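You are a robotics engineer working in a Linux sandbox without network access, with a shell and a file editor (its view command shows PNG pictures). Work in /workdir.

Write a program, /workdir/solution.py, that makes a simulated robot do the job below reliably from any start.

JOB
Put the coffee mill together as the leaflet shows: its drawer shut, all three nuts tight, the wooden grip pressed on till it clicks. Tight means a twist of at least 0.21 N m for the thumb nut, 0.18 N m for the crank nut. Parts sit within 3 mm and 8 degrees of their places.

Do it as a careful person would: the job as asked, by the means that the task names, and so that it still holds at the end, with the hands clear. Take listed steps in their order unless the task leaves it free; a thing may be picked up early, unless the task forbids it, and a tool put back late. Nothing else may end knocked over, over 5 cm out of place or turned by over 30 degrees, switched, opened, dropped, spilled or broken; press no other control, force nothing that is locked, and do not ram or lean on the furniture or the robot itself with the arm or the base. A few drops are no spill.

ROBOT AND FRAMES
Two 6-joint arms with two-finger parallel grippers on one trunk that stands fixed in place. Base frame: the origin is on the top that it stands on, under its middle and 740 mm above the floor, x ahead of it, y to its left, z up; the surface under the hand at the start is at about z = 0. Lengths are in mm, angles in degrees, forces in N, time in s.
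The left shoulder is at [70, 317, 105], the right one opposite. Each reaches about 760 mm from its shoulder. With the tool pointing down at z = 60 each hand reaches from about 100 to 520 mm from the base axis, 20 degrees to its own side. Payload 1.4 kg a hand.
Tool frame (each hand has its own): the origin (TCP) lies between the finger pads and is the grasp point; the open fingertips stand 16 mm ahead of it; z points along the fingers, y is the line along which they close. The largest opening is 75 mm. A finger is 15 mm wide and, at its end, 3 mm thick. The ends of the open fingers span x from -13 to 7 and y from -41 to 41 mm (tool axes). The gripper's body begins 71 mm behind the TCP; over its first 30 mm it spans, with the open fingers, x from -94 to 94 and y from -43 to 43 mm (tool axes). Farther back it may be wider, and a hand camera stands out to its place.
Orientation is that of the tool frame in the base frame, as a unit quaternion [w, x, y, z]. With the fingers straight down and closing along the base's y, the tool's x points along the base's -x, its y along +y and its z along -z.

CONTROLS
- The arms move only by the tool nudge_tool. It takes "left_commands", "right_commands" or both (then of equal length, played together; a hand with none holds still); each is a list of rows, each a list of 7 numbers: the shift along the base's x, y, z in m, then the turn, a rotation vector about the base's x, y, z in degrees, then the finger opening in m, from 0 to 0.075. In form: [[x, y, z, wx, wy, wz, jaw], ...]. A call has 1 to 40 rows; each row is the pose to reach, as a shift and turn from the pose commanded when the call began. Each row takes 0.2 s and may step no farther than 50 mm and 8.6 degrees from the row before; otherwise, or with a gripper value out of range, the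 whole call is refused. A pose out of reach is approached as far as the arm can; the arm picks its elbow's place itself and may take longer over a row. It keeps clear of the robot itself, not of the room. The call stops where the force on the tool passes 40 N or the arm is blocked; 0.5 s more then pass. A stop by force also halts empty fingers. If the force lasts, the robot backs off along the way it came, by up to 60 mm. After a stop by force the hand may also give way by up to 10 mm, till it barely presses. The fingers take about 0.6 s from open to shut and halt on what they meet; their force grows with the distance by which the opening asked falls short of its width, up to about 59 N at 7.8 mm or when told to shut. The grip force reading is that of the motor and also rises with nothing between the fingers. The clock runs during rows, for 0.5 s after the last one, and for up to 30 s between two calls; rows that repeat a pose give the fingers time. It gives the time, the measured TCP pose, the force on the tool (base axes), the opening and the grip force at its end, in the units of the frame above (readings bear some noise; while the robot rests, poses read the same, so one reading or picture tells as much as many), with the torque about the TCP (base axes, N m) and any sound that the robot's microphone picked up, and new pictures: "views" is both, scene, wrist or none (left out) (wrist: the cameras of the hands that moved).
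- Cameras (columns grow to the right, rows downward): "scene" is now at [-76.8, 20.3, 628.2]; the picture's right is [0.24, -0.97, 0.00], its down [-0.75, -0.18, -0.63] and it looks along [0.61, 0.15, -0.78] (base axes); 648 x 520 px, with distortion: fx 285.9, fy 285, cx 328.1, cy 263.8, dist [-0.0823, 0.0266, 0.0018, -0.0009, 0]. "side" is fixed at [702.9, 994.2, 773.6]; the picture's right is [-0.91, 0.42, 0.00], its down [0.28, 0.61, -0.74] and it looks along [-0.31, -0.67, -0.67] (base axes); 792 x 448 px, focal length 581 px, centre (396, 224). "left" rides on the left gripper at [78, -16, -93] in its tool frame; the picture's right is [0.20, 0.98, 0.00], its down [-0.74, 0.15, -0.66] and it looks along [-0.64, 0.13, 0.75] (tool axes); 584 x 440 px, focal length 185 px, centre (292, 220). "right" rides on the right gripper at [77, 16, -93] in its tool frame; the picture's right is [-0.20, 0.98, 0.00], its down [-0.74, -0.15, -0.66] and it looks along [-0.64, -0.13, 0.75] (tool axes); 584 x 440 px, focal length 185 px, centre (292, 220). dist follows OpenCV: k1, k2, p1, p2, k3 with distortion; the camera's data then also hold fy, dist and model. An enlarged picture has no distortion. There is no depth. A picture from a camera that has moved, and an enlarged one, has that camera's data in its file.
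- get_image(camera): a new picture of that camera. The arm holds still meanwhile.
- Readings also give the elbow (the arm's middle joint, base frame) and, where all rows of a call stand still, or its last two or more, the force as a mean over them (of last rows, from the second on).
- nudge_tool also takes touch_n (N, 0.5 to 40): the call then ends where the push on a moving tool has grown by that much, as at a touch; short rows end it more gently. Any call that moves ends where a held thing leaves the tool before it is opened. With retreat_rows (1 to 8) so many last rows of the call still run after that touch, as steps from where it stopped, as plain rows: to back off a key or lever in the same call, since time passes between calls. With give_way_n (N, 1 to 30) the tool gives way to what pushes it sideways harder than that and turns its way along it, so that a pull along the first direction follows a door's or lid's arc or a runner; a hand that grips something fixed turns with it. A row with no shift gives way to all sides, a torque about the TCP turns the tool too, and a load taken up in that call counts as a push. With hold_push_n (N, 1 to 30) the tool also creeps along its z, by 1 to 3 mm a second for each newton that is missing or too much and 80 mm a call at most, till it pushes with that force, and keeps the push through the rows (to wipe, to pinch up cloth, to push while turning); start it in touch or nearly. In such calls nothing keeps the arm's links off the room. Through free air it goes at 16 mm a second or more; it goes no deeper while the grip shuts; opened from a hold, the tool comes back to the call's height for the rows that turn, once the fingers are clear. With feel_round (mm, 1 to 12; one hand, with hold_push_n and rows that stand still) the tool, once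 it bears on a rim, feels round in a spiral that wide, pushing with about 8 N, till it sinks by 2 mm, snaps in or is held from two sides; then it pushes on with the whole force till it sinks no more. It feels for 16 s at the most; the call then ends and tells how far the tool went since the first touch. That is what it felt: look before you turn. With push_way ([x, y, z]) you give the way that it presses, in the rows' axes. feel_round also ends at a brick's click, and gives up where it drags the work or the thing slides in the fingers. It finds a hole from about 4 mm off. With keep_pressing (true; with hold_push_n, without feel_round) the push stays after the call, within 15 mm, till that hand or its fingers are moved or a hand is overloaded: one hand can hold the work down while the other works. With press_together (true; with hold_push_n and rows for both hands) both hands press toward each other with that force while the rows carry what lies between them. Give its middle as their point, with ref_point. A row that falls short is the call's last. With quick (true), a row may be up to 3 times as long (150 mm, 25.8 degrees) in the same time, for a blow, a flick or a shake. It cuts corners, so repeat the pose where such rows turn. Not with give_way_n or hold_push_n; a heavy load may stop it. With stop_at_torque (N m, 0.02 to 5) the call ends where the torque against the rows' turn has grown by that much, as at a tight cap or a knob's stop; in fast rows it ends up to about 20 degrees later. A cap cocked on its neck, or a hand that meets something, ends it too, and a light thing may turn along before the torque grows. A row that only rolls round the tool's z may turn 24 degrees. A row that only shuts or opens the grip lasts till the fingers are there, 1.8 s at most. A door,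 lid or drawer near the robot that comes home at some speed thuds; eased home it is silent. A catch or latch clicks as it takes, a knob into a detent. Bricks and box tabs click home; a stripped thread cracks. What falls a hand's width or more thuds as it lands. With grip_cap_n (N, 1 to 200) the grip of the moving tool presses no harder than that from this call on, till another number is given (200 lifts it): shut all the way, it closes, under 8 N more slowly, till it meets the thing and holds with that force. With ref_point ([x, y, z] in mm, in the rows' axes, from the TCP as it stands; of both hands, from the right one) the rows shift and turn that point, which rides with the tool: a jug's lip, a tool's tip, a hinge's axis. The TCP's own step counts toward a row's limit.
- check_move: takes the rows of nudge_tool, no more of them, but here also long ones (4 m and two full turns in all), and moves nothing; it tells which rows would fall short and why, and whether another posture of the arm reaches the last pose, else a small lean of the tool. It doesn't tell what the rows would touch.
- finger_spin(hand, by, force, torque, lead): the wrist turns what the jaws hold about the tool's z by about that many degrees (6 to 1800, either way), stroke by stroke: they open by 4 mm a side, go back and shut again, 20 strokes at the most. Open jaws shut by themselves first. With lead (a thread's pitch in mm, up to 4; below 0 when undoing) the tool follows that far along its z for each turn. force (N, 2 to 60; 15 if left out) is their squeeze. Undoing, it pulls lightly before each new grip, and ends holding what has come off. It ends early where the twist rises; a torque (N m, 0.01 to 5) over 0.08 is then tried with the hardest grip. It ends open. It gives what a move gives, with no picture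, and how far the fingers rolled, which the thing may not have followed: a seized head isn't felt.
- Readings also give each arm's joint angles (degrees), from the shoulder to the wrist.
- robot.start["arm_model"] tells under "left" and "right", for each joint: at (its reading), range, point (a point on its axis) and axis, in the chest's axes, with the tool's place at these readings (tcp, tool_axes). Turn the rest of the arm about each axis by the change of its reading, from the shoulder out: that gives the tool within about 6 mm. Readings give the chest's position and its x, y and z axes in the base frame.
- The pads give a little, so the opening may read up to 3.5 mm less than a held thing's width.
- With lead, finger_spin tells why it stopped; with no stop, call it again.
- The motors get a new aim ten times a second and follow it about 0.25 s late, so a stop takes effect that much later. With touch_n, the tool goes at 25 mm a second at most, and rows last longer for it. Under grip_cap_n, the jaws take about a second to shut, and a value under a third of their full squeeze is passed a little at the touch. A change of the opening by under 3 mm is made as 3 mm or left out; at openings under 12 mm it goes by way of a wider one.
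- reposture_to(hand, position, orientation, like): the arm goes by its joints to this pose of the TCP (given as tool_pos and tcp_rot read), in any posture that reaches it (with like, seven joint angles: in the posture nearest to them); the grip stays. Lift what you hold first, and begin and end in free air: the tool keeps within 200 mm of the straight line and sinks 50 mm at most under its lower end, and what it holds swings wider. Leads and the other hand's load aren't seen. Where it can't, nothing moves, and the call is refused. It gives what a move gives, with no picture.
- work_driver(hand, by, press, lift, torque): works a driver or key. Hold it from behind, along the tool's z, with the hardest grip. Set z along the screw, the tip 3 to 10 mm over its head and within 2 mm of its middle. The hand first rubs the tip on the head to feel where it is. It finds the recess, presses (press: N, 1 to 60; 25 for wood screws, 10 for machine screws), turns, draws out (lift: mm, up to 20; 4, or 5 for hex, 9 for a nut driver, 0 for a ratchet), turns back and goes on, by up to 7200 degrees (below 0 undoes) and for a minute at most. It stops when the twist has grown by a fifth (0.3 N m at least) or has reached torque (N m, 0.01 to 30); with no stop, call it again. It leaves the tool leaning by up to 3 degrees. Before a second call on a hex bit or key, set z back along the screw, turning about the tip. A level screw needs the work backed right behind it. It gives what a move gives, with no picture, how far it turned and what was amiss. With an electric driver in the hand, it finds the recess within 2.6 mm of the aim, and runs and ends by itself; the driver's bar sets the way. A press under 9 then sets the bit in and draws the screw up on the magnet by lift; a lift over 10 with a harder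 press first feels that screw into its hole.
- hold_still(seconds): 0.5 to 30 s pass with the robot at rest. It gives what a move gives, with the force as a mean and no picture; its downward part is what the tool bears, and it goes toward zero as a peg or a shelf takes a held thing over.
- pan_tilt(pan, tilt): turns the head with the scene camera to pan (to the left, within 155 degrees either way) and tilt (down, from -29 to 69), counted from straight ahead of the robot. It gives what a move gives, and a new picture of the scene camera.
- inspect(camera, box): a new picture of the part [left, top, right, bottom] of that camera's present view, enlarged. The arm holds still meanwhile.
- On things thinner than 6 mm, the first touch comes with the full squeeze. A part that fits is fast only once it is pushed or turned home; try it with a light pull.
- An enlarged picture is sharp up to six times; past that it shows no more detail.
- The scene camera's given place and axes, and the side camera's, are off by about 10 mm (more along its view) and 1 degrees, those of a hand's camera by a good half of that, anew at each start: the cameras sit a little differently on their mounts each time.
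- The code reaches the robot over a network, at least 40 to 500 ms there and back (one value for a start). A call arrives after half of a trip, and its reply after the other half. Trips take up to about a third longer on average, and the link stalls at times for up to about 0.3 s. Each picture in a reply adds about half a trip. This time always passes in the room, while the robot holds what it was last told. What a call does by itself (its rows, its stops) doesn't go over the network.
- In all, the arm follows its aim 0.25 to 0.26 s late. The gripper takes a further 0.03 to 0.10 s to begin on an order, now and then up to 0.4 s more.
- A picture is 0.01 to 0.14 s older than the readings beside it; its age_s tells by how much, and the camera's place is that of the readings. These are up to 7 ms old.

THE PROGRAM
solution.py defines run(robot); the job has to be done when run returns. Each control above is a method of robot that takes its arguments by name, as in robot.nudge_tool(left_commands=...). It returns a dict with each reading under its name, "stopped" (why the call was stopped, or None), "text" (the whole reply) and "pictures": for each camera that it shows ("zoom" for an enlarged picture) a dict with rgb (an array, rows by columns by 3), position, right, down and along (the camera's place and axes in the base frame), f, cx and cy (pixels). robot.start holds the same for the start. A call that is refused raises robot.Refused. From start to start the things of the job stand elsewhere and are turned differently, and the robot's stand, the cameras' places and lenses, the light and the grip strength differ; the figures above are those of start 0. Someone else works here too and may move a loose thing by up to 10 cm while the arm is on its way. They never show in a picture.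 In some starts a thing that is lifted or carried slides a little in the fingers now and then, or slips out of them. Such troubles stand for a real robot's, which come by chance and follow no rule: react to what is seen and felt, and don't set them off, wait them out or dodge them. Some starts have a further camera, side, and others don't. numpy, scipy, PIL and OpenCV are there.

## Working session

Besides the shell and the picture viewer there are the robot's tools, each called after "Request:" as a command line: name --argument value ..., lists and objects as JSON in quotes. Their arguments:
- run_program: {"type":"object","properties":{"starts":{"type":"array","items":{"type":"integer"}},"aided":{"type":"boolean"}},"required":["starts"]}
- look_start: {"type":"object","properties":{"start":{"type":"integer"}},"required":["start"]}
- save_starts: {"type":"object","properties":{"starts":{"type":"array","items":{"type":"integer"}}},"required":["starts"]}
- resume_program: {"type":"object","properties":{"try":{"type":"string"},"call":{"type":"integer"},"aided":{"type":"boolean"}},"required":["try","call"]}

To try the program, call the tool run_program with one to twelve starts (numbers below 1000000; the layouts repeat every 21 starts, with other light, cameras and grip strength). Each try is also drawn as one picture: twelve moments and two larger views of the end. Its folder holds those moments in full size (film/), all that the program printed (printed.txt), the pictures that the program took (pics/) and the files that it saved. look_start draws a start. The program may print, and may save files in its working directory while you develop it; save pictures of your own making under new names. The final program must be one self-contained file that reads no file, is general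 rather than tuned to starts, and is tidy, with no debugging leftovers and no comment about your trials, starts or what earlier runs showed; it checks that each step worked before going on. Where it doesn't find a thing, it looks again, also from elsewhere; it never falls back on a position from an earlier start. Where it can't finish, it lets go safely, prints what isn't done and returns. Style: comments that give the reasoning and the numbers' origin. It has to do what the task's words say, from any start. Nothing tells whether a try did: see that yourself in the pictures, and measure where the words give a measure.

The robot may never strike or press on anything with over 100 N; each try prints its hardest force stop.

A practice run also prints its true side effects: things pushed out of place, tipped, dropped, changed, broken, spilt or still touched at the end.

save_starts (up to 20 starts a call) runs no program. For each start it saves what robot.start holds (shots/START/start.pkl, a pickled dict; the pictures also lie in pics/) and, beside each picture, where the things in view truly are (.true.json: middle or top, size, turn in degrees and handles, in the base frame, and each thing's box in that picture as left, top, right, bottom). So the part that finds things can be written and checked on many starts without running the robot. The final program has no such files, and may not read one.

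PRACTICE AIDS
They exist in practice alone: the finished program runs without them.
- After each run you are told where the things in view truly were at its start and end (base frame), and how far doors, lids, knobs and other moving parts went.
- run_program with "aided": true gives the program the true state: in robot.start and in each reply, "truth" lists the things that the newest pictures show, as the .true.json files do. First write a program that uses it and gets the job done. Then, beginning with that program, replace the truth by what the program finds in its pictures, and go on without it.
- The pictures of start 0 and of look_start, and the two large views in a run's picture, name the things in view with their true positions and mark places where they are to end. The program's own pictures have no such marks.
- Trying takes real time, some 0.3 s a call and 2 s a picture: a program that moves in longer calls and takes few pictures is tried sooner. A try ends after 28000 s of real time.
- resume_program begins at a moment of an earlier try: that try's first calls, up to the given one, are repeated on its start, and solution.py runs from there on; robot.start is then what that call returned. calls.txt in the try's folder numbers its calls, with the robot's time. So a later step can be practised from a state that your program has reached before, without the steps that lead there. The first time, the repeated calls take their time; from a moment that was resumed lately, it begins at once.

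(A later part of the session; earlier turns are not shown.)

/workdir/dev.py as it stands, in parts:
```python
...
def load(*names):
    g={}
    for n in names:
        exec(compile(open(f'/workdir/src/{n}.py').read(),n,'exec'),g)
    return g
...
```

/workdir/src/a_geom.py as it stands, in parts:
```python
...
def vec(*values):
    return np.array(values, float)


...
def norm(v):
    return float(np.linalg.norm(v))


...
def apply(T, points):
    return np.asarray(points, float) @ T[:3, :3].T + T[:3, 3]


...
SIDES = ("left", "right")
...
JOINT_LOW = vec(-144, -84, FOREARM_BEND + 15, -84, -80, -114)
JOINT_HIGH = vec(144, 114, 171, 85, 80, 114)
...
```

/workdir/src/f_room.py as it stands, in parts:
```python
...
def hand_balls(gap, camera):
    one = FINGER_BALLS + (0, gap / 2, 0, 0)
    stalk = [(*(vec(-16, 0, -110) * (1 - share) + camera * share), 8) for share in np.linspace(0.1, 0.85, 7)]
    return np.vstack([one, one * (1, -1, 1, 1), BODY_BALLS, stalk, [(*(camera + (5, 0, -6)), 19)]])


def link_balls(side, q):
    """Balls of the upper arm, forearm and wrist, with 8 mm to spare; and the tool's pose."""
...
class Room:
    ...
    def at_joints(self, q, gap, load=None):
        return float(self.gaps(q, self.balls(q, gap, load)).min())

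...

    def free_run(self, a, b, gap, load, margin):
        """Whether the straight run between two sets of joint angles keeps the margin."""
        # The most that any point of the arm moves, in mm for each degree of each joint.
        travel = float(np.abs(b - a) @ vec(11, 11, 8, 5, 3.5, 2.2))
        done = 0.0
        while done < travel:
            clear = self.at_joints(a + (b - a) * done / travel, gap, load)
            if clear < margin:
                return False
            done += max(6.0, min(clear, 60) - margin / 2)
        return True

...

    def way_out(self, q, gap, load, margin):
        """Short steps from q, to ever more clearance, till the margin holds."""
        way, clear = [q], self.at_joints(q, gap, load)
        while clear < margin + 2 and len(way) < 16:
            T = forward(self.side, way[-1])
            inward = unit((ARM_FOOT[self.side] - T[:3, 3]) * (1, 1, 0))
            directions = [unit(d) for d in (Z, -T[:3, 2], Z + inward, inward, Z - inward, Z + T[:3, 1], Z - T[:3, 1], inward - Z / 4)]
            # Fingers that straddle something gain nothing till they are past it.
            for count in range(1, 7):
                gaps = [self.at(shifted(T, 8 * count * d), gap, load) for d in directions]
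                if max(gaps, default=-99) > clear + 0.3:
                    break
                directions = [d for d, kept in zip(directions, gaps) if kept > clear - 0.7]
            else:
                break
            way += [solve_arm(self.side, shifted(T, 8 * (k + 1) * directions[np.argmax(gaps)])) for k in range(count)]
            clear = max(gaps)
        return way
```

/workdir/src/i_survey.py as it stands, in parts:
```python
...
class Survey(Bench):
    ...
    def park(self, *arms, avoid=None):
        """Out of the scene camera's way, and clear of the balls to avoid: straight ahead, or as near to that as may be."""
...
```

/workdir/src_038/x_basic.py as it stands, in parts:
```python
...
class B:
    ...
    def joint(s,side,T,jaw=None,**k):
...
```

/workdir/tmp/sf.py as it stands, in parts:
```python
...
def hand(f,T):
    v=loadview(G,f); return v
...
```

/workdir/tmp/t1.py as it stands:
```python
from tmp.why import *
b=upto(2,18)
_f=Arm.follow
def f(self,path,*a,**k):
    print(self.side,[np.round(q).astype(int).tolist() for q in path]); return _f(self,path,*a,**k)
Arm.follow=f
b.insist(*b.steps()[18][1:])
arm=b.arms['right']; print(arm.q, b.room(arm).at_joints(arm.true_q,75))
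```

```bash
cd /workdir && cat > tmp/e1.py <<'E'
from tmp.ed import *
cut('f_room','    def free_run(','    def way_out(','''    def free_share(self, a, b, gap, load, margin):
        """How much of the straight run between two sets of joint angles keeps the margin."""
        # The most that any point of the arm moves, in mm for each degree of each joint.
        travel = float(np.abs(b - a) @ vec(11, 11, 8, 5, 3.5, 2.2))
        done = good = 0.0
        while done < travel:
            clear = self.at_joints(a + (b - a) * done / travel, gap, load)
            if clear < margin:
                return good / travel
            good = done
            done += max(6.0, min(clear, 60) - margin / 2)
        return 1.0

    def path(self, a, b, gap, load=None, margin=18):
        """Joint angles to pass through from a to b, or None. Grows a tree from each end till they meet."""
        # The ends may lie close to things, so each first rises to where the margin holds.
        ends = [self.way_out(q, gap, load, margin) for q in (a, b)]
        margin = min(margin, *(self.at_joints(end[-1], gap, load) - 1 for end in ends))
        if margin < 2:
            return None

        def share(p, q):
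            return self.free_share(p, q, gap, load, margin)

        def grow(tree, goal, partly):
            """Gives the new branch, if it gets to the goal."""
            branch = min(tree, key=lambda branch: norm(branch[-1] - goal))
            got = share(branch[-1], goal)
            if got == 1 or partly and got * norm(goal - branch[-1]) > 6:
                tree.append(branch + [goal if got == 1 else branch[-1] + 0.75 * got * (goal - branch[-1])])
                return tree[-1] if got == 1 else None

        dice = np.random.default_rng(0)
        trees = [[[end[-1]]] for end in ends]
        way = [ends[0][-1], ends[1][-1]] if share(ends[0][-1], ends[1][-1]) == 1 else None
        for attempt in range(2000):
            if way:
                break
            # Halfway and higher is tried first; later the guesses stray ever farther.
            guess = a + (b - a) * dice.uniform(-0.1, 1.1, 6) + dice.normal(0, min(8 + attempt, 40), 6) - vec(0, 20, 5, 15, 0, 0) * dice.uniform(0, 1.5)
            guess = np.clip(guess, JOINT_LOW + vec(0, 0, 15, 0, 0, 0), JOINT_HIGH)
            # The hand is never turned up beyond 40 degrees from straight up.
            if guess[1:4].sum() > 40 and self.at_joints(guess, gap, load) >= margin:
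                grown = [grow(tree, guess, attempt > 60) for tree in trees]
                if all(grown):
                    way = grown[0] + grown[1][-2::-1]
        if way is None:
            return None
        short = [way[0]]
        while len(way) > 1:
            way = way[next(k for k in range(len(way) - 1, 0, -1) if k == 1 or share(way[0], way[k]) == 1):]
            short.append(way[0])
        return ends[0][:-1] + short + ends[1][-2::-1]

''')
sub('f_room','# The hand is never turned up beyond 40 degrees from straight up.','# The hand never points within 40 degrees of straight up.')
E
./py tmp/e1.py; grep -n free_run src/*.py; cat >> tmp/t1.py <<'E'
t0=time.process_time(); b.park(); print(time.process_time()-t0)
E
./py tmp/t1.py | cut -c1-900 | tail -5
```

```text
left [[-44, -17, 116, 16, -3, -1], [-44, -19, 117, 17, -3, -2], [-44, -20, 117, 18, -3, -2], [-44, -22, 117, 20, -3, -2], [-44, -23, 117, 21, -4, -2], [-44, -25, 117, 23, -4, -2], [-10, -37, 101, 71, 0, 0], [-10, -38, 103, 70, 0, 0]]
right [[10, -38, 103, 70, 0, 0], [10, -37, 101, 71, 0, 0], [7, -36, 99, 72, -2, -2], [13, 15, 51, 52, 6, 62], [31, 3, 77, 7, -33, -60], [36, -7, 102, 36, 26, -92], [61, -6, 135, -26, 51, -68], [69, -6, 151, -54, 34, -90], [68, -5, 149, -54, 33, -90]]
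[ 67.17  -3.89 148.32 -55.01  32.48 -90.  ] 17.022874742828087
right [[67, -4, 148, -54, 32, -90], [68, -5, 150, -54, 33, -90], [80, -1, 143, -45, 23, -74], [66, -3, 125, -21, 22, -59], [65, 1, 101, -54, -11, -68], [17, -5, 44, 85, 39, 8], [7, -36, 99, 72, -2, -2], [10, -37, 101, 71, 0, 0], [10, -38, 103, 70, 0, 0]]
0.6846405860000004
```

```bash
cd /workdir && time ./simall 0 1 2 3 4 5 6 7 8 9 10 11 12 13 14 15 16 17 18 19; ./mk
```

```text
0 OK sim 1161 cpu 16 {'PUT DOWN': 1, 'SLIDE': 1}
1 OK sim 1282 cpu 45 {'PUT DOWN': 4, 'RAKE': 3, 'SLIDE': 2, 'would meet': 10, 'TROUBLE': 10}
2 OK sim 1222 cpu 27 {'PUT DOWN': 3, 'RAKE': 4, 'SLIDE': 1}
3 OK sim 1129 cpu 19 {'PUT DOWN': 4, 'would meet': 9, 'TROUBLE': 9}
4 OK sim 1142 cpu 23 {'PUT DOWN': 1, 'RAKE': 2, 'SLIDE': 1, 'would meet': 2, 'TROUBLE': 2}
5 FAILED tighten the second thumb nut the thumb nut is out of reach sim 599 cpu 17 {'PUT DOWN': 3, 'SLIDE': 1, 'TROUBLE': 10}
6 OK sim 1201 cpu 22 {'PUT DOWN': 3, 'RAKE': 2, 'SLIDE': 1}
7 OK sim 1197 cpu 18 {'PUT DOWN': 3, 'SLIDE': 1}
8 OK sim 1147 cpu 20 {'PUT DOWN': 2, 'SLIDE': 1}
9 OK sim 1132 cpu 16 {'PUT DOWN': 4}
10 FAILED put the thrust washer on the thrust washer is out of reach sim 173 cpu 81 {'RAKE': 29, 'would meet': 34, 'TROUBLE': 44}
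11 OK sim 1143 cpu 15 {'PUT DOWN': 1, 'SLIDE': 1}
12 OK sim 1161 cpu 17 {'PUT DOWN': 1, 'SLIDE': 1}
13 FAILED press the wooden grip on the wooden grip is out of reach sim 1126 cpu 34 {'PUT DOWN': 1, 'RAKE': 2, 'would meet': 13, 'TROUBLE': 23}
14 OK sim 1222 cpu 23 {'PUT DOWN': 4, 'RAKE': 3, 'SLIDE': 1}
15 FAILED tighten the second thumb nut the thumb nut is out of reach sim 599 cpu 22 {'PUT DOWN': 1, 'RAKE': 2, 'SLIDE': 1, 'would meet': 7, 'TROUBLE': 17}
16 OK sim 1144 cpu 17 {'PUT DOWN': 2, 'SLIDE': 1}
17 OK sim 1120 cpu 13 {'PUT DOWN': 1}
18 OK sim 1134 cpu 19 {'PUT DOWN': 2, 'SLIDE': 1}
19 OK sim 1206 cpu 23 {'PUT DOWN': 3, 'RAKE': 2, 'SLIDE': 1, 'would meet': 1, 'TROUBLE': 1}
real	4m31.120s
user	8m8.537s
sys	0m1.091s
```

Request:
run_program --starts '[86,99,101,97,98,96,87,93,105,100,103,102]' --aided true

```text
start 86: the program ran to its end; ended at 1824 s after 1121 calls; force stops 0; side effects: none; picture: runs/039_start86/film.png
truly, at the start (base frame, mm): mill case middle [402.0, 71.0, 55.0], turned -177.0 degrees; grounds drawer middle [702.0, 110.0, 22.0], turned -66.0 degrees; outer burr middle [382.0, 298.0, 11.0], turned -168.0 degrees; steel spindle middle [206.0, -1.0, 81.0], turned 143.0 degrees; thrust washer middle [254.0, 171.0, 4.0], turned 23.0 degrees; cone burr middle [246.0, 301.0, 11.0], turned -80.0 degrees; spindle sleeve middle [377.0, -93.0, 14.0], turned 180.0 degrees; red hopper middle [589.0, -25.0, 29.0], turned 150.0 degrees; hopper cover middle [733.0, -40.0, 8.0], turned 177.0 degrees; notched grind ring middle [289.0, -137.0, 6.0], turned -75.0 degrees; lock ring middle [242.0, 79.0, 4.0], turned -148.0 degrees; crank arm middle [498.0, 212.0, 14.0], turned -151.0 degrees; thumb nut middle [97.0, 132.0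, 8.0], turned -16.0 degrees; thumb nut middle [393.0, 220.0, 8.0], turned -179.0 degrees; crank nut middle [162.0, 78.0, 10.0], turned 168.0 degrees; wooden crank grip middle [266.0, -80.0, 13.0], turned -167.0 degrees
truly, at the end (base frame, mm): mill case middle [368.0, 99.0, 55.0], turned -126.0 degrees; grounds drawer middle [356.0, 108.0, 36.0], turned -126.0 degrees; outer burr middle [374.0, 94.0, 92.0], turned 176.0 degrees; steel spindle middle [373.0, 93.0, 136.0], turned 140.0 degrees; thrust washer middle [374.0, 94.0, 89.0], turned -19.0 degrees; spindle sleeve middle [374.0, 94.0, 129.0], turned -170.0 degrees; red hopper middle [374.0, 95.0, 118.0], turned 54.0 degrees; hopper cover middle [374.0, 94.0, 150.0], turned 168.0 degrees; notched grind ring middle [373.0, 93.0, 164.0], turned -24.0 degrees; lock ring middle [373.0, 92.0, 174.0], turned -144.0 degrees; crank arm middle [352.0, 65.0, 191.0], turned -127.0 degrees; thumb nut middle [339.0, 46.0, 102.0], turned -85.0 degrees; thumb nut middle [410.0, 143.0, 102.0], turned 101.0 degrees; crank nut middle [373.0, 93.0, 202.0], turned -78.0 degrees; wooden crank grip middle [331.0, 37.0, 206.0], turned -126.0 degrees; mill leaflet middle [555.0, -227.0, 133.0], turned -177.0 degrees
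Trouble: stopped in row 3 (right hand): the held thing left the tool; the commanded pose is now the measured one
Trouble: the fingers meet something
Trouble: the wooden grip doesn't go on

start 99: the program ran to its end; ended at 954 s after 585 calls; force stops 0; side effects: none; picture: runs/039_start99/film.png
truly, at the start (base frame, mm): mill case middle [375.0, -270.0, 55.0], turned 50.0 degrees; grounds drawer middle [521.0, -329.0, 22.0], turned 146.0 degrees; outer burr middle [737.0, -454.0, 11.0], turned -69.0 degrees; steel spindle middle [205.0, -142.0, 81.0], turned 124.0 degrees; thrust washer middle [151.0, -195.0, 4.0], turned 105.0 degrees; cone burr middle [75.0, -164.0, 11.0], turned -3.0 degrees; spindle sleeve middle [17.0, -140.0, 14.0], turned 143.0 degrees; red hopper middle [476.0, -463.0, 29.0], turned 138.0 degrees; hopper cover middle [638.0, -252.0, 8.0], turned 49.0 degrees; notched grind ring middle [431.0, -133.0, 6.0], turned -109.0 degrees; lock ring middle [371.0, -109.0, 4.0], turned -135.0 degrees; crank arm middle [580.0, -101.0, 14.0], turned -31.0 degrees; thumb nut middle [267.0, 15.0, 8.0], turned -103.0 degrees; thumb nut middle [137.0, -268.0, 8.0], turned 39.0 degrees; crank nut middle [489.0, -46.0, 10.0], turned -143.0 degrees; wooden crank grip middle [128.0, -36.0, 13.0], turned -152.0 degrees
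truly, at the end (base frame, mm): mill case middle [375.0, -267.0, 55.0], turned 98.0 degrees; grounds drawer middle [390.0, -265.0, 36.0], turned 98.0 degrees; outer burr middle [367.0, -268.0, 92.0], turned -83.0 degrees; steel spindle middle [367.0, -268.0, 136.0], turned 98.0 degrees; thrust washer middle [367.0, -268.0, 89.0], turned 7.0 degrees; cone burr middle [367.0, -269.0, 104.0], turned 24.0 degrees; spindle sleeve middle [367.0, -268.0, 129.0], turned 3.0 degrees; red hopper middle [367.0, -267.0, 118.0], turned -82.0 degrees; hopper cover middle [638.0, -252.0, 8.0], turned 49.0 degrees; notched grind ring middle [431.0, -133.0, 6.0], turned -109.0 degrees; lock ring middle [371.0, -109.0, 4.0], turned -135.0 degrees; crank arm middle [580.0, -101.0, 14.0], turned -31.0 degrees; thumb nut middle [376.0, -328.0, 102.0], turned -148.0 degrees; crank nut middle [489.0, -46.0, 10.0], turned -143.0 degrees; wooden crank grip middle [128.0, -36.0, 13.0], turned -152.0 degrees; spindle block middle [206.0, -143.0, 13.0], turned 124.0 degrees
Trouble: the outer burr has been moved
Trouble: the fingers meet something
Trouble: the fingers meet something
Trouble: the thumb nut is out of reach
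Trouble: the thumb nut is out of reach
Trouble: the thumb nut is out of reach
Trouble: the thumb nut is out of reach
Trouble: the thumb nut is out of reach
Trouble: the thumb nut is out of reach
Trouble: the thumb nut is out of reach
Trouble: the thumb nut is out of reach
Trouble: the thumb nut is out of reach
Trouble: the thumb nut is out of reach
FAILED the thumb nut is out of reach

start 101: the program ran to its end; ended at 1288 s after 784 calls; force stops 0; side effects: none; picture: runs/039_start101/film.png
truly, at the start (base frame, mm): mill case middle [383.0, 112.0, 55.0], turned -135.0 degrees; grounds drawer middle [315.0, 375.0, 22.0], turned -156.0 degrees; outer burr middle [663.0, 298.0, 11.0], turned 171.0 degrees; steel spindle middle [303.0, -44.0, 81.0], turned -147.0 degrees; thrust washer middle [222.0, 139.0, 4.0], turned -20.0 degrees; cone burr middle [329.0, -118.0, 11.0], turned 124.0 degrees; spindle sleeve middle [133.0, -2.0, 14.0], turned -58.0 degrees; red hopper middle [493.0, 212.0, 29.0], turned -34.0 degrees; hopper cover middle [529.0, 486.0, 8.0], turned -70.0 degrees; notched grind ring middle [345.0, 244.0, 6.0], turned 58.0 degrees; lock ring middle [410.0, -266.0, 4.0], turned 63.0 degrees; crank arm middle [590.0, 292.0, 14.0], turned 137.0 degrees; thumb nut middle [203.0, -48.0, 8.0], turned 152.0 degrees; thumb nut middle [214.0, 236.0, 8.0], turned -146.0 degrees; crank nut middle [495.0, -58.0, 10.0], turned -68.0 degrees; wooden crank grip middle [395.0, -55.0, 13.0], turned -148.0 degrees
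truly, at the end (base frame, mm): mill case middle [384.0, 112.0, 55.0], turned -135.0 degrees; grounds drawer middle [374.0, 123.0, 36.0], turned -135.0 degrees; outer burr middle [389.0, 106.0, 92.0], turned 164.0 degrees; steel spindle middle [389.0, 105.0, 136.0], turned -141.0 degrees; thrust washer middle [390.0, 105.0, 89.0], turned 19.0 degrees; cone burr middle [389.0, 105.0, 104.0], turned 150.0 degrees; spindle sleeve middle [388.0, 106.0, 129.0], turned -12.0 degrees; red hopper middle [390.0, 106.0, 118.0], turned 45.0 degrees; hopper cover middle [389.0, 105.0, 150.0], turned -132.0 degrees; notched grind ring middle [389.0, 105.0, 164.0], turned 42.0 degrees; lock ring middle [388.0, 105.0, 174.0], turned 107.0 degrees; crank arm middle [363.0, 80.0, 191.0], turned -136.0 degrees; thumb nut middle [432.0, 149.0, 102.0], turned 119.0 degrees; thumb nut middle [347.0, 64.0, 102.0], turned 172.0 degrees; crank nut middle [388.0, 104.0, 202.0], turned 55.0 degrees; wooden crank grip middle [338.0, 55.0, 206.0], turned -106.0 degrees

start 97: the program ran to its end; ended at 1447 s after 840 calls; force stops 0; side effects: none; picture: runs/039_start97/film.png
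truly, at the start (base frame, mm): mill case middle [348.0, 288.0, 55.0], turned -135.0 degrees; grounds drawer middle [540.0, 315.0, 22.0], turned -132.0 degrees; outer burr middle [339.0, 437.0, 11.0], turned -32.0 degrees; steel spindle middle [253.0, 190.0, 81.0], turned -139.0 degrees; thrust washer middle [408.0, 84.0, 4.0], turned -47.0 degrees; cone burr middle [442.0, 199.0, 11.0], turned 55.0 degrees; spindle sleeve middle [296.0, 40.0, 14.0], turned -130.0 degrees; red hopper middle [562.0, 491.0, 29.0], turned 4.0 degrees; hopper cover middle [232.0, 568.0, 8.0], turned 107.0 degrees; notched grind ring middle [340.0, -47.0, 6.0], turned 134.0 degrees; lock ring middle [131.0, 128.0, 4.0], turned 63.0 degrees; crank arm middle [217.0, 332.0, 14.0], turned -108.0 degrees; thumb nut middle [139.0, -9.0, 8.0], turned -131.0 degrees; thumb nut middle [419.0, 154.0, 8.0], turned 62.0 degrees; crank nut middle [306.0, 131.0, 10.0], turned -130.0 degrees; wooden crank grip middle [145.0, 230.0, 13.0], turned -35.0 degrees
truly, at the end (base frame, mm): mill case middle [347.0, 288.0, 55.0], turned -135.0 degrees; grounds drawer middle [336.0, 298.0, 36.0], turned -135.0 degrees; outer burr middle [352.0, 282.0, 92.0], turned -75.0 degrees; steel spindle middle [352.0, 281.0, 136.0], turned -138.0 degrees; thrust washer middle [352.0, 281.0, 89.0], turned -19.0 degrees; cone burr middle [352.0, 281.0, 104.0], turned 8.0 degrees; spindle sleeve middle [352.0, 281.0, 129.0], turned -96.0 degrees; red hopper middle [353.0, 281.0, 118.0], turned 45.0 degrees; hopper cover middle [351.0, 280.0, 150.0], turned 44.0 degrees; notched grind ring middle [351.0, 281.0, 164.0], turned 178.0 degrees; lock ring middle [352.0, 281.0, 174.0], turned -163.0 degrees; crank arm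 middle [327.0, 255.0, 191.0], turned -133.0 degrees; thumb nut middle [395.0, 325.0, 102.0], turned -2.0 degrees; thumb nut middle [310.0, 240.0, 102.0], turned 41.0 degrees; crank nut middle [351.0, 280.0, 202.0], turned 15.0 degrees; wooden crank grip middle [303.0, 229.0, 206.0], turned -77.0 degrees
Trouble: stopped in row 1 (left hand): the arm was blocked (arm near the robot's body); the commanded pose is now the measured one
Trouble: the arm would meet the robot
Trouble: the arm would meet the robot
Trouble: the arm would meet the robot

start 98: the program ran to its end; ended at 1779 s after 979 calls; force stops 0; side effects: none; picture: runs/039_start98/film.png
truly, at the start (base frame, mm): mill case middle [461.0, -56.0, 55.0], turned -174.0 degrees; grounds drawer middle [610.0, -14.0, 22.0], turned 175.0 degrees; outer burr middle [400.0, 90.0, 11.0], turned -110.0 degrees; steel spindle middle [320.0, -128.0, 81.0], turned -173.0 degrees; thrust washer middle [215.0, -124.0, 4.0], turned -105.0 degrees; cone burr middle [169.0, 64.0, 11.0], turned 147.0 degrees; spindle sleeve middle [78.0, -30.0, 14.0], turned 52.0 degrees; red hopper middle [785.0, 76.0, 29.0], turned 79.0 degrees; hopper cover middle [722.0, -80.0, 8.0], turned -78.0 degrees; notched grind ring middle [237.0, -306.0, 6.0], turned -37.0 degrees; lock ring middle [249.0, -62.0, 4.0], turned 6.0 degrees; crank arm middle [571.0, 165.0, 14.0], turned 100.0 degrees; thumb nut middle [272.0, -9.0, 8.0], turned 127.0 degrees; thumb nut middle [191.0, -18.0, 8.0], turned -125.0 degrees; crank nut middle [405.0, 204.0, 10.0], turned -145.0 degrees; wooden crank grip middle [518.0, 69.0, 13.0], turned -124.0 degrees
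truly, at the end (base frame, mm): mill case middle [360.0, 80.0, 55.0], turned -125.0 degrees; grounds drawer middle [348.0, 89.0, 36.0], turned -126.0 degrees; outer burr middle [366.0, 75.0, 92.0], turned -126.0 degrees; steel spindle middle [365.0, 74.0, 136.0], turned -136.0 degrees; thrust washer middle [366.0, 75.0, 89.0], turned -73.0 degrees; cone burr middle [366.0, 75.0, 104.0], turned 118.0 degrees; spindle sleeve middle [366.0, 74.0, 129.0], turned -3.0 degrees; red hopper middle [366.0, 76.0, 118.0], turned 55.0 degrees; hopper cover middle [365.0, 74.0, 150.0], turned -58.0 degrees; notched grind ring middle [365.0, 73.0, 164.0], turned -7.0 degrees; lock ring middle [365.0, 74.0, 174.0], turned 25.0 degrees; crank arm middle [342.0, 48.0, 191.0], turned -132.0 degrees; thumb nut middle [332.0, 26.0, 102.0], turned 92.0 degrees; thumb nut middle [401.0, 124.0, 102.0], turned -156.0 degrees; crank nut middle [365.0, 73.0, 202.0], turned 11.0 degrees; wooden crank grip middle [318.0, 21.0, 206.0], turned 105.0 degrees
Trouble: a pose is out of reach
Trouble: a pose is out of reach

start 96: the program ran to its end; ended at 1125 s after 685 calls; force stops 0; side effects: none; picture: runs/039_start96/film.png
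truly, at the start (base frame, mm): mill case middle [429.0, 130.0, 55.0], turned 91.0 degrees; grounds drawer middle [190.0, 404.0, 22.0], turned -150.0 degrees; outer burr middle [199.0, 6.0, 11.0], turned 73.0 degrees; steel spindle middle [397.0, -18.0, 81.0], turned -92.0 degrees; thrust washer middle [436.0, -161.0, 4.0], turned 46.0 degrees; cone burr middle [468.0, -114.0, 11.0], turned -5.0 degrees; spindle sleeve middle [333.0, -64.0, 14.0], turned 165.0 degrees; red hopper middle [431.0, 394.0, 29.0], turned -99.0 degrees; hopper cover middle [181.0, 203.0, 8.0], turned 48.0 degrees; notched grind ring middle [295.0, -139.0, 6.0], turned -165.0 degrees; lock ring middle [204.0, -266.0, 4.0], turned -38.0 degrees; crank arm middle [287.0, 45.0, 14.0], turned 114.0 degrees; thumb nut middle [494.0, -65.0, 8.0], turned -151.0 degrees; thumb nut middle [414.0, -93.0, 8.0], turned 101.0 degrees; crank nut middle [360.0, -144.0, 10.0], turned -161.0 degrees; wooden crank grip middle [207.0, -68.0, 13.0], turned -86.0 degrees
truly, at the end (base frame, mm): mill case middle [367.0, 132.0, 55.0], turned 115.0 degrees; grounds drawer middle [380.0, 139.0, 36.0], turned 115.0 degrees; outer burr middle [360.0, 129.0, 92.0], turned 55.0 degrees; steel spindle middle [360.0, 128.0, 136.0], turned -157.0 degrees; thrust washer middle [360.0, 128.0, 89.0], turned 41.0 degrees; cone burr middle [359.0, 128.0, 104.0], turned -22.0 degrees; spindle sleeve middle [360.0, 129.0, 128.0], turned -174.0 degrees; red hopper middle [360.0, 129.0, 118.0], turned -65.0 degrees; hopper cover middle [360.0, 129.0, 150.0], turned -1.0 degrees; notched grind ring middle [359.0, 128.0, 164.0], turned -138.0 degrees; lock ring middle [117.0, -126.0, 4.0], turned -81.0 degrees; crank arm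 middle [287.0, 45.0, 14.0], turned 114.0 degrees; thumb nut middle [385.0, 74.0, 102.0], turned -116.0 degrees; thumb nut middle [334.0, 183.0, 102.0], turned 93.0 degrees; crank nut middle [360.0, -144.0, 10.0], turned -161.0 degrees; wooden crank grip middle [207.0, -68.0, 13.0], turned -86.0 degrees
Trouble: the arm would meet the robot
Trouble: the arm would meet the robot
Trouble: the arm would meet the robot
Trouble: the arm would meet the robot
Trouble: the arm would meet the robot
Trouble: the arm would meet the robot
Trouble: the arm would meet the robot
Trouble: the arm would meet the robot
Trouble: the arm would meet the robot
Trouble: the arm would meet the robot
Trouble: the arm would meet the robot
Trouble: the arm would meet the robot
Trouble: the arm would meet the robot
Trouble: the arm would meet the robot
Trouble: the arm would meet the robot
Trouble: the arm would meet the robot
Trouble: the arm would meet the robot
Trouble: the arm would meet the robot
Trouble: the arm would meet the robot
Trouble: the arm would meet the robot
Trouble: the arm would meet the robot
Trouble: the arm would meet the robot
Trouble: the arm would meet the robot
Trouble: the arm would meet the robot
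Trouble: the arm would meet the robot
Trouble: the arm would meet the robot
Trouble: the arm would meet the robot
Trouble: the arm would meet the robot
Trouble: the arm would meet the robot
Trouble: the arm would meet the robot
FAILED the arm would meet the robot

start 87: the program ran to its end; ended at 1358 s after 762 calls; force stops 0; side effects: none; picture: runs/039_start87/film.png
truly, at the start (base frame, mm): mill case middle [332.0, 210.0, 55.0], turned -91.0 degrees; grounds drawer middle [231.0, 570.0, 22.0], turned 83.0 degrees; outer burr middle [235.0, 450.0, 11.0], turned -56.0 degrees; steel spindle middle [309.0, 71.0, 81.0], turned -96.0 degrees; thrust washer middle [96.0, 166.0, 4.0], turned 98.0 degrees; cone burr middle [264.0, -6.0, 11.0], turned 172.0 degrees; spindle sleeve middle [217.0, 190.0, 14.0], turned 50.0 degrees; red hopper middle [405.0, 519.0, 29.0], turned -110.0 degrees; hopper cover middle [272.0, 364.0, 8.0], turned 111.0 degrees; notched grind ring middle [608.0, -3.0, 6.0], turned 22.0 degrees; lock ring middle [489.0, 229.0, 4.0], turned 2.0 degrees; crank arm middle [168.0, 246.0, 14.0], turned -84.0 degrees; thumb nut middle [172.0, -71.0, 8.0], turned 6.0 degrees; thumb nut middle [462.0, 355.0, 8.0], turned -34.0 degrees; crank nut middle [191.0, 63.0, 10.0], turned 98.0 degrees; wooden crank grip middle [293.0, -89.0, 13.0], turned 66.0 degrees
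truly, at the end (base frame, mm): mill case middle [331.0, 209.0, 55.0], turned -92.0 degrees; grounds drawer middle [317.0, 210.0, 36.0], turned -92.0 degrees; outer burr middle [340.0, 209.0, 92.0], turned -151.0 degrees; steel spindle middle [339.0, 208.0, 136.0], turned -95.0 degrees; thrust washer middle [340.0, 209.0, 89.0], turned -131.0 degrees; cone burr middle [340.0, 209.0, 104.0], turned -131.0 degrees; spindle sleeve middle [339.0, 207.0, 129.0], turned 44.0 degrees; red hopper middle [341.0, 209.0, 118.0], turned -92.0 degrees; hopper cover middle [340.0, 208.0, 150.0], turned 107.0 degrees; notched grind ring middle [340.0, 207.0, 164.0], turned 32.0 degrees; lock ring middle [339.0, 208.0, 174.0], turned 44.0 degrees; crank arm middle [338.0, 173.0, 191.0], turned -93.0 degrees; thumb nut middle [341.0, 269.0, 102.0], turned 12.0 degrees; thumb nut middle [338.0, 149.0, 102.0], turned -114.0 degrees; crank nut middle [339.0, 207.0, 202.0], turned -79.0 degrees; wooden crank grip middle [336.0, 137.0, 206.0], turned 175.0 degrees
Trouble: the drawer has been moved
Trouble: the fingers meet something
Trouble: the fingers meet something

start 93: the program ran to its end; ended at 1412 s after 744 calls; force stops 0; side effects: none; picture: runs/039_start93/film.png
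truly, at the start (base frame, mm): mill case middle [344.0, 211.0, 55.0], turned -92.0 degrees; grounds drawer middle [435.0, 556.0, 22.0], turned 119.0 degrees; outer burr middle [286.0, 517.0, 11.0], turned 43.0 degrees; steel spindle middle [323.0, 60.0, 81.0], turned -59.0 degrees; thrust washer middle [384.0, -198.0, 4.0], turned -103.0 degrees; cone burr middle [180.0, 214.0, 11.0], turned 69.0 degrees; spindle sleeve middle [521.0, -182.0, 14.0], turned 24.0 degrees; red hopper middle [374.0, 386.0, 29.0], turned -91.0 degrees; hopper cover middle [477.0, 213.0, 8.0], turned 173.0 degrees; notched grind ring middle [247.0, -57.0, 6.0], turned 13.0 degrees; lock ring middle [149.0, -15.0, 4.0], turned -77.0 degrees; crank arm middle [199.0, 408.0, 14.0], turned 151.0 degrees; thumb nut middle [406.0, -118.0, 8.0], turned -20.0 degrees; thumb nut middle [209.0, 37.0, 8.0], turned 120.0 degrees; crank nut middle [184.0, 114.0, 10.0], turned 58.0 degrees; wooden crank grip middle [492.0, 83.0, 13.0], turned 141.0 degrees
truly, at the end (base frame, mm): mill case middle [344.0, 211.0, 55.0], turned -93.0 degrees; grounds drawer middle [329.0, 212.0, 36.0], turned -93.0 degrees; outer burr middle [352.0, 210.0, 92.0], turned -33.0 degrees; steel spindle middle [352.0, 209.0, 136.0], turned -9.0 degrees; thrust washer middle [353.0, 210.0, 89.0], turned -67.0 degrees; cone burr middle [352.0, 209.0, 104.0], turned -180.0 degrees; spindle sleeve middle [352.0, 209.0, 129.0], turned 69.0 degrees; red hopper middle [353.0, 209.0, 118.0], turned -93.0 degrees; hopper cover middle [352.0, 209.0, 150.0], turned -103.0 degrees; notched grind ring middle [352.0, 208.0, 164.0], turned 52.0 degrees; lock ring middle [352.0, 208.0, 174.0], turned -8.0 degrees; crank arm middle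 [348.0, 174.0, 191.0], turned -97.0 degrees; thumb nut middle [349.0, 150.0, 102.0], turned -12.0 degrees; thumb nut middle [355.0, 270.0, 102.0], turned 109.0 degrees; crank nut middle [352.0, 208.0, 202.0], turned -116.0 degrees; wooden crank grip middle [343.0, 139.0, 206.0], turned -114.0 degrees
Trouble: the drawer isn't home

start 105: the program ran to its end; ended at 1241 s after 723 calls; force stops 0; side effects: none; picture: runs/039_start105/film.png
truly, at the start (base frame, mm): mill case middle [239.0, 362.0, 55.0], turned 117.0 degrees; grounds drawer middle [466.0, 395.0, 22.0], turned 44.0 degrees; outer burr middle [359.0, 520.0, 11.0], turned 119.0 degrees; steel spindle middle [468.0, 95.0, 81.0], turned -155.0 degrees; thrust washer middle [386.0, -47.0, 4.0], turned -94.0 degrees; cone burr middle [302.0, 76.0, 11.0], turned -43.0 degrees; spindle sleeve middle [301.0, 9.0, 14.0], turned 38.0 degrees; red hopper middle [612.0, 335.0, 29.0], turned -125.0 degrees; hopper cover middle [421.0, 269.0, 8.0], turned 24.0 degrees; notched grind ring middle [402.0, 165.0, 6.0], turned -106.0 degrees; lock ring middle [242.0, -20.0, 4.0], turned 123.0 degrees; crank arm middle [426.0, 609.0, 14.0], turned 11.0 degrees; thumb nut middle [286.0, 165.0, 8.0], turned 51.0 degrees; thumb nut middle [365.0, -146.0, 8.0], turned -68.0 degrees; crank nut middle [131.0, 175.0, 10.0], turned -128.0 degrees; wooden crank grip middle [168.0, 77.0, 13.0], turned 32.0 degrees
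truly, at the end (base frame, mm): mill case middle [326.0, 361.0, 55.0], turned -121.0 degrees; grounds drawer middle [313.0, 369.0, 36.0], turned -121.0 degrees; outer burr middle [333.0, 357.0, 92.0], turned 119.0 degrees; steel spindle middle [333.0, 356.0, 136.0], turned -127.0 degrees; thrust washer middle [333.0, 356.0, 89.0], turned -42.0 degrees; cone burr middle [332.0, 356.0, 104.0], turned 9.0 degrees; spindle sleeve middle [333.0, 356.0, 129.0], turned 106.0 degrees; red hopper middle [333.0, 356.0, 118.0], turned -121.0 degrees; hopper cover middle [333.0, 355.0, 150.0], turned -40.0 degrees; notched grind ring middle [333.0, 355.0, 164.0], turned -80.0 degrees; lock ring middle [332.0, 356.0, 174.0], turned -166.0 degrees; crank arm middle [314.0, 326.0, 191.0], turned -123.0 degrees; thumb nut middle [364.0, 409.0, 102.0], turned 116.0 degrees; thumb nut middle [302.0, 305.0, 102.0], turned 1.0 degrees; crank nut middle [332.0, 355.0, 202.0], turned 33.0 degrees; wooden crank grip middle [294.0, 296.0, 206.0], turned -153.0 degrees
Trouble: the drawer isn't home

start 100: the program ran to its end; ended at 1327 s after 735 calls; force stops 0; side effects: none; picture: runs/039_start100/film.png
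truly, at the start (base frame, mm): mill case middle [472.0, 189.0, 55.0], turned -138.0 degrees; grounds drawer middle [471.0, 436.0, 22.0], turned 65.0 degrees; outer burr middle [588.0, 475.0, 11.0], turned -39.0 degrees; steel spindle middle [493.0, -16.0, 81.0], turned -134.0 degrees; thrust washer middle [219.0, -117.0, 4.0], turned 143.0 degrees; cone burr middle [315.0, 300.0, 11.0], turned 33.0 degrees; spindle sleeve middle [375.0, 47.0, 14.0], turned -146.0 degrees; red hopper middle [383.0, 347.0, 29.0], turned -35.0 degrees; hopper cover middle [589.0, 279.0, 8.0], turned 129.0 degrees; notched grind ring middle [542.0, 80.0, 6.0], turned 20.0 degrees; lock ring middle [233.0, 29.0, 4.0], turned 32.0 degrees; crank arm middle [184.0, 281.0, 14.0], turned -66.0 degrees; thumb nut middle [266.0, -37.0, 8.0], turned -117.0 degrees; thumb nut middle [276.0, 139.0, 8.0], turned -173.0 degrees; crank nut middle [301.0, 63.0, 10.0], turned -46.0 degrees; wooden crank grip middle [385.0, -40.0, 13.0], turned 163.0 degrees
truly, at the end (base frame, mm): mill case middle [408.0, 147.0, 55.0], turned -114.0 degrees; grounds drawer middle [395.0, 154.0, 36.0], turned -114.0 degrees; outer burr middle [415.0, 144.0, 92.0], turned -114.0 degrees; steel spindle middle [415.0, 143.0, 136.0], turned -113.0 degrees; thrust washer middle [415.0, 144.0, 89.0], turned -161.0 degrees; cone burr middle [415.0, 144.0, 104.0], turned 9.0 degrees; spindle sleeve middle [414.0, 144.0, 128.0], turned 143.0 degrees; red hopper middle [415.0, 144.0, 118.0], turned -113.0 degrees; hopper cover middle [415.0, 143.0, 150.0], turned 101.0 degrees; notched grind ring middle [415.0, 143.0, 164.0], turned -35.0 degrees; lock ring middle [415.0, 144.0, 174.0], turned 68.0 degrees; crank arm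 middle [175.0, 106.0, 14.0], turned -104.0 degrees; thumb nut middle [440.0, 198.0, 102.0], turned -138.0 degrees; thumb nut middle [390.0, 89.0, 102.0], turned 151.0 degrees; crank nut middle [301.0, 63.0, 10.0], turned -46.0 degrees; wooden crank grip middle [385.0, -40.0, 13.0], turned 163.0 degrees
Trouble: the hopper sticks on its way
Trouble: the arm would meet the robot
Trouble: the arm would meet the robot
Trouble: the arm would meet the robot
Trouble: the arm would meet the robot
Trouble: the arm would meet the robot
Trouble: the arm would meet the robot
Trouble: the arm would meet the robot
Trouble: the arm would meet the robot
Trouble: the arm would meet the robot
Trouble: the arm would meet the robot
Trouble: the arm would meet the robot
Trouble: the arm would meet the robot
Trouble: the arm would meet the robot
Trouble: the arm would meet the robot
Trouble: the arm would meet the robot
Trouble: the arm would meet the robot
Trouble: the arm would meet the robot
Trouble: the arm would meet the robot
Trouble: the arm would meet the robot
Trouble: the arm would meet the robot
Trouble: the arm would meet the robot
Trouble: the arm would meet the robot
Trouble: the arm would meet the robot
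Trouble: the arm would meet the robot
Trouble: the arm would meet the robot
Trouble: the arm would meet the robot
Trouble: the arm would meet the robot
Trouble: the arm would meet the robot
Trouble: the arm would meet the robot
Trouble: the arm would meet the robot
FAILED the arm would meet the robot

start 103: the program ran to its end; ended at 1741 s after 935 calls; force stops 0; side effects: none; picture: runs/039_start103/film.png
truly, at the start (base frame, mm): mill case middle [457.0, -55.0, 55.0], turned -178.0 degrees; grounds drawer middle [594.0, -28.0, 22.0], turned -180.0 degrees; outer burr middle [469.0, -193.0, 11.0], turned 167.0 degrees; steel spindle middle [260.0, -118.0, 81.0], turned 154.0 degrees; thrust washer middle [389.0, 221.0, 4.0], turned 38.0 degrees; cone burr middle [380.0, 54.0, 11.0], turned 111.0 degrees; spindle sleeve middle [79.0, -18.0, 14.0], turned 17.0 degrees; red hopper middle [730.0, -160.0, 29.0], turned -35.0 degrees; hopper cover middle [720.0, 15.0, 8.0], turned -161.0 degrees; notched grind ring middle [285.0, 123.0, 6.0], turned -30.0 degrees; lock ring middle [232.0, -206.0, 4.0], turned -180.0 degrees; crank arm middle [564.0, 113.0, 14.0], turned -160.0 degrees; thumb nut middle [139.0, -172.0, 8.0], turned -159.0 degrees; thumb nut middle [563.0, -182.0, 8.0], turned 44.0 degrees; crank nut middle [306.0, 63.0, 10.0], turned -155.0 degrees; wooden crank grip middle [449.0, 53.0, 13.0], turned 178.0 degrees
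truly, at the end (base frame, mm): mill case middle [403.0, -164.0, 55.0], turned 109.0 degrees; grounds drawer middle [417.0, -160.0, 36.0], turned 109.0 degrees; outer burr middle [396.0, -167.0, 92.0], turned -129.0 degrees; steel spindle middle [395.0, -165.0, 136.0], turned 101.0 degrees; thrust washer middle [395.0, -165.0, 89.0], turned -32.0 degrees; cone burr middle [395.0, -165.0, 104.0], turned 75.0 degrees; spindle sleeve middle [395.0, -165.0, 129.0], turned -162.0 degrees; red hopper middle [396.0, -165.0, 118.0], turned -71.0 degrees; hopper cover middle [395.0, -165.0, 150.0], turned 147.0 degrees; notched grind ring middle [395.0, -165.0, 164.0], turned -83.0 degrees; lock ring middle [395.0, -165.0, 174.0], turned -140.0 degrees; crank arm middle [388.0, -131.0, 191.0], turned 102.0 degrees; thumb nut middle [376.0, -110.0, 102.0], turned -98.0 degrees; thumb nut middle [415.0, -224.0, 102.0], turned 119.0 degrees; crank nut middle [395.0, -164.0, 202.0], turned -61.0 degrees; wooden crank grip middle [380.0, -96.0, 206.0], turned 94.0 degrees
Trouble: the fingers meet something
Trouble: the fingers meet something
Trouble: the fingers meet something
Trouble: the sleeve isn't where it was

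start 102: the program ran to its end; ended at 1862 s after 902 calls; force stops 0; side effects: none; picture: runs/039_start102/film.png
truly, at the start (base frame, mm): mill case middle [513.0, -77.0, 55.0], turned -6.0 degrees; grounds drawer middle [697.0, 10.0, 22.0], turned -146.0 degrees; outer burr middle [589.0, 104.0, 11.0], turned -57.0 degrees; steel spindle middle [356.0, -204.0, 81.0], turned -166.0 degrees; thrust washer middle [221.0, 32.0, 4.0], turned -103.0 degrees; cone burr middle [360.0, -60.0, 11.0], turned 22.0 degrees; spindle sleeve middle [267.0, -225.0, 14.0], turned 36.0 degrees; red hopper middle [702.0, -197.0, 29.0], turned 177.0 degrees; hopper cover middle [598.0, 205.0, 8.0], turned -83.0 degrees; notched grind ring middle [256.0, -173.0, 6.0], turned 174.0 degrees; lock ring middle [199.0, -110.0, 4.0], turned 130.0 degrees; crank arm middle [506.0, 79.0, 14.0], turned 115.0 degrees; thumb nut middle [309.0, 241.0, 8.0], turned -161.0 degrees; thumb nut middle [327.0, 5.0, 8.0], turned 143.0 degrees; crank nut middle [445.0, 169.0, 10.0], turned -67.0 degrees; wooden crank grip middle [201.0, -53.0, 13.0], turned 41.0 degrees
truly, at the end (base frame, mm): mill case middle [419.0, -77.0, 55.0], turned 68.0 degrees; grounds drawer middle [433.0, -82.0, 36.0], turned 68.0 degrees; outer burr middle [412.0, -74.0, 92.0], turned -112.0 degrees; steel spindle middle [413.0, -73.0, 136.0], turned 158.0 degrees; thrust washer middle [412.0, -73.0, 89.0], turned -131.0 degrees; cone burr middle [413.0, -73.0, 104.0], turned 19.0 degrees; spindle sleeve middle [412.0, -73.0, 129.0], turned 50.0 degrees; red hopper middle [413.0, -74.0, 118.0], turned -112.0 degrees; hopper cover middle [412.0, -73.0, 150.0], turned -118.0 degrees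; notched grind ring middle [412.0, -73.0, 164.0], turned -178.0 degrees; lock ring middle [412.0, -73.0, 174.0], turned 92.0 degrees; crank arm middle [423.0, -40.0, 191.0], turned 72.0 degrees; thumb nut middle [389.0, -129.0, 102.0], turned 153.0 degrees; thumb nut middle [434.0, -18.0, 102.0], turned 105.0 degrees; crank nut middle [413.0, -72.0, 202.0], turned 32.0 degrees; wooden crank grip middle [434.0, -6.0, 206.0], turned 145.0 degrees
Trouble: a pose is out of reach
Trouble: the cone burr has been moved
Trouble: a pose is out of reach
```

```bash
cd /workdir; for s in 96 100; do echo == $s; grep -m3 -B5 "TROUBLE.*would meet" runs/039_start$s/log.txt | cut -c1-330; tail -8 runs/039_start$s/log.txt | grep -v END | cut -c1-200; done
```

```text
== 96
  > take_thing #545 973s cpu 63 lock ring way(left lean 35 w26 score 15 extra  blk [])
      sight_loose v162 #550 lock ring left => fit(0.68 n477 s3.7 [-1.1 -3.5  9.  -1.6 -0.1  2.4]) 
      sight_held v163 #554 left => fit(0.59 n430 s1.6 [ 0.5  0.1 -1.2 -3.2 -0.6  0.3]) 
   !! #555 992s nudge_tool None ['right hand out of reach, approached as far as the arm can: row 9 (row 9: the arm would meet the other arm; short by 6.0 mm and 0.0 degrees)', "right joints allow a turn about the tool's z of: [70.0, 0.0]"]
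   !! #556 993s nudge_tool None ['left hand out of reach, approached as far as the arm can: row 2 (row 2: the arm would meet the other arm; short by 17.0 mm and 2.0 degrees)', "left joints allow a turn about the tool's z of: [40.0, 0.0]"]
  TROUBLE #556 993s the arm would meet the robot ['fit', 'put_on', 'travel', 'follow', 'glide', 'play']
   !! #560 997s nudge_tool None ['left hand out of reach, approached as far as the arm can: row 1 (row 1: the arm would meet the other arm; short by 13.0 mm and 2.0 degrees)', "left joints allow a turn about the tool's z of: [40.0, 0.0]"]
  TROUBLE #560 997s the arm would meet the robot ['fit', 'put_on', 'travel', 'follow', 'glide', 'play']
   !! #564 1001s nudge_tool None ['left hand out of reach, approached as far as the arm can: row 1 (row 1: the arm would meet the other arm; short by 14.0 mm and 2.0 degrees)', "left joints allow a turn about the tool's z of: [40.0, 0.0]"]
  TROUBLE #564 1001s the arm would meet the robot ['fit', 'put_on', 'travel', 'follow', 'glide', 'play']
FINISHED #685 1125s rss 282 cpu 80 real 1434
== 100
  > take_thing #594 1094s cpu 62 crank arm way(right lean 47 w14 score 7 extra  blk [])
      sight_loose v167 #599 crank arm right => fit(0.78 n458 s2.0 [-2.8  1.6  5.7  0.7  0.   0.2]) 
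      sight_held v168 #605 right => fit(0.48 n202 s1.9 [-0.9 -0.3  1.1 -0.   0.5  0.8]) 
   !! #606 1119s nudge_tool None ['left hand out of reach, approached as far as the arm can: row 8 (row 8: the arm would meet the other arm; short by 4.0 mm and 1.0 degrees)', "left joints allow a turn about the tool's z of: [0.0, -100.0]"]
   !! #607 1120s nudge_tool None ['right hand out of reach, approached as far as the arm can: row 1 (row 1: the arm would meet the other arm; short by 12.0 mm and 2.0 degrees)', "right joints allow a turn about the tool's z of: [0.0, -90.0]"]
  TROUBLE #607 1120s the arm would meet the robot ['fit_crank', 'fit', 'put_on', 'travel', 'follow', 'glide', 'play']
   !! #611 1127s nudge_tool None ['right hand out of reach, approached as far as the arm can: row 1 (row 1: the arm would meet the other arm; short by 13.0 mm and 2.0 degrees)', "right joints allow a turn about the tool's z of: [0.0, -90.0]"]
  TROUBLE #611 1127s the arm would meet the robot ['fit_crank', 'fit', 'put_on', 'travel', 'follow', 'glide', 'play']
   !! #615 1133s nudge_tool None ['right hand out of reach, approached as far as the arm can: row 1 (row 1: the arm would meet the other arm; short by 13.0 mm and 2.0 degrees)', "right joints allow a turn about the tool's z of: [0.0, -90.0]"]
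  TROUBLE #615 1133s the arm would meet the robot ['fit_crank', 'fit', 'put_on', 'travel', 'follow', 'glide', 'play']
FINISHED #735 1326s rss 243 cpu 148 real 1708
```

```bash
cd /workdir && grep -h "^#55[3-7] " runs/039_start96/replies.txt | cut -c1-420;  grep -c "other arm" runs/03[4-9]*/replies.txt | grep -v ":0"; cat > tmp/t1.py <<'E'
from tmp.rv import *
for run,ns in (('039_start96',(163,164,165,166)),('039_start100',(168,169,170,171))):
  for n in ns:
    d=pickle.load(open(f'runs/{run}/v{n:03d}.pkl','rb'))
    B={}
    for s in SIDES:
        links,T=link_balls(s,d['q'][s]); hand=hand_balls(d['gap'][s],d['mounts'][s][:3,3]); B[s]=np.vstack([links,np.c_[apply(T,hand[:,:3]),hand[:,3]]])
    G=cdist(B['left'][:,:3],B['right'][:,:3])-B['left'][:,3:]-B['right'][:,3]; i,j=np.unravel_index(G.argmin(),G.shape)
    print(run,n,d['call'],{s:np.round(d['q'][s]) for s in SIDES},{s:np.round(d['T'][s][:3,3]) for s in SIDES},'gap %.0f'%G.min(),i,j,len(G))
E
./py tmp/t1.py
```

```text
#553 988.3 [1259] nudge_tool [6] ["left joints allow a turn about the tool's z of: [40.0, -120.0]"] ('left', [198.9, -259.0, 58.0], [0.3, -0.7, -1.4], 24.4, 51.8, [76.3, 48.9, 0.0, 54.8, 40.5, 90.6, -1.7])
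#554 988.3 [1260] inspect ['left', 4] [] None
#555 991.5 [1262] nudge_tool [10] ['right hand out of reach, approached as far as the arm can: row 9 (row 9: the arm would meet the other arm; short by 6.0 mm and 0.0 degrees)', "right joints allow a turn about the tool's z of: [70.0, 0.0]"] ('right', [256.9, -267.5, 280.9], [0.6, 1.8, 1.2], 68.0, 0.0, [11.1, -37.1, 0.0, 101.0, 69.2, 91.5, -2.2])
#556 993.0 [1264] nudge_tool [31] ['left hand out of reach, approached as far as the arm can: row 2 (row 2: the arm would meet the other arm; short by 17.0 mm and 2.0 degrees)', "left joints allow a turn about the tool's z of: [40.0, 0.0]"] ('left', [199.4, -239.2, 53.5], [-3.3, 8.3, -2.2], 24.4, 52.1, [75.8, 44.3, 0.0, 63.6, 37.3, 90.5, -1.9])
#557 994.0 [1265] nudge_tool [1] ["left joints allow a turn about the tool's z of: [40.0, 0.0]"] ('left', [199.4, -239.8, 54.4], [-0.8, 1.5, -0.7], 24.4, 51.6, [75.8, 44.3, 0.0, 63.5, 37.3, 90.5, -1.9])
runs/038_start69/replies.txt:1
runs/038_start76/replies.txt:1
runs/039_start100/replies.txt:31
runs/039_start96/replies.txt:31
runs/039_start97/replies.txt:2
039_start96 163 554 {'left': array([-76.,  49.,  55.,  41.,  -1.,   2.]), 'right': array([-31., -38., 103.,  69.,   2.,  -2.])} {'left': array([ 200., -255.,   55.]), 'right': array([ 221., -400.,  269.])} gap 53 137 0 169
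039_start96 164 559 {'left': array([-76.,  44.,  63.,  37.,  -1.,   2.]), 'right': array([ 11., -37., 101.,  69.,   2.,  -2.])} {'left': array([ 200., -236.,   51.]), 'right': array([ 251., -266.,  275.])} gap 45 10 65 169
039_start96 165 563 {'left': array([-76.,  44.,  63.,  37.,  -1.,   2.]), 'right': array([ 11., -37., 101.,  69.,   2.,  -2.])} {'left': array([ 200., -236.,   51.]), 'right': array([ 251., -266.,  275.])} gap 45 10 65 169
039_start96 166 567 {'left': array([-76.,  44.,  63.,  37.,  -0.,   2.]), 'right': array([ 11., -37., 101.,  69.,   2.,  -2.])} {'left': array([ 200., -236.,   51.]), 'right': array([ 251., -266.,  275.])} gap 45 10 65 169
039_start100 168 605 {'left': array([ 33., -39., 104.,  69.,  -1.,  -0.]), 'right': array([ 73.,  48.,  62.,  30., -29., -28.])} {'left': array([221., 401., 269.]), 'right': array([183., 267.,  47.])} gap 40 0 136 169
039_start100 169 610 {'left': array([ -8., -37., 101.,  69.,  -1.,  -1.]), 'right': array([ 73.,  47.,  62.,  30., -29., -28.])} {'left': array([255., 272., 276.]), 'right': array([183., 267.,  47.])} gap 43 0 136 169
039_start100 170 614 {'left': array([ -8., -37., 101.,  69.,  -1.,  -1.]), 'right': array([ 73.,  47.,  62.,  30., -29., -28.])} {'left': array([255., 272., 276.]), 'right': array([183., 267.,  47.])} gap 43 0 136 169
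039_start100 171 618 {'left': array([ -8., -37., 101.,  69.,  -1.,  -1.]), 'right': array([ 73.,  47.,  62.,  30., -29., -28.])} {'left': array([255., 272., 276.]), 'right': array([183., 267.,  47.])} gap 43 0 136 169
```

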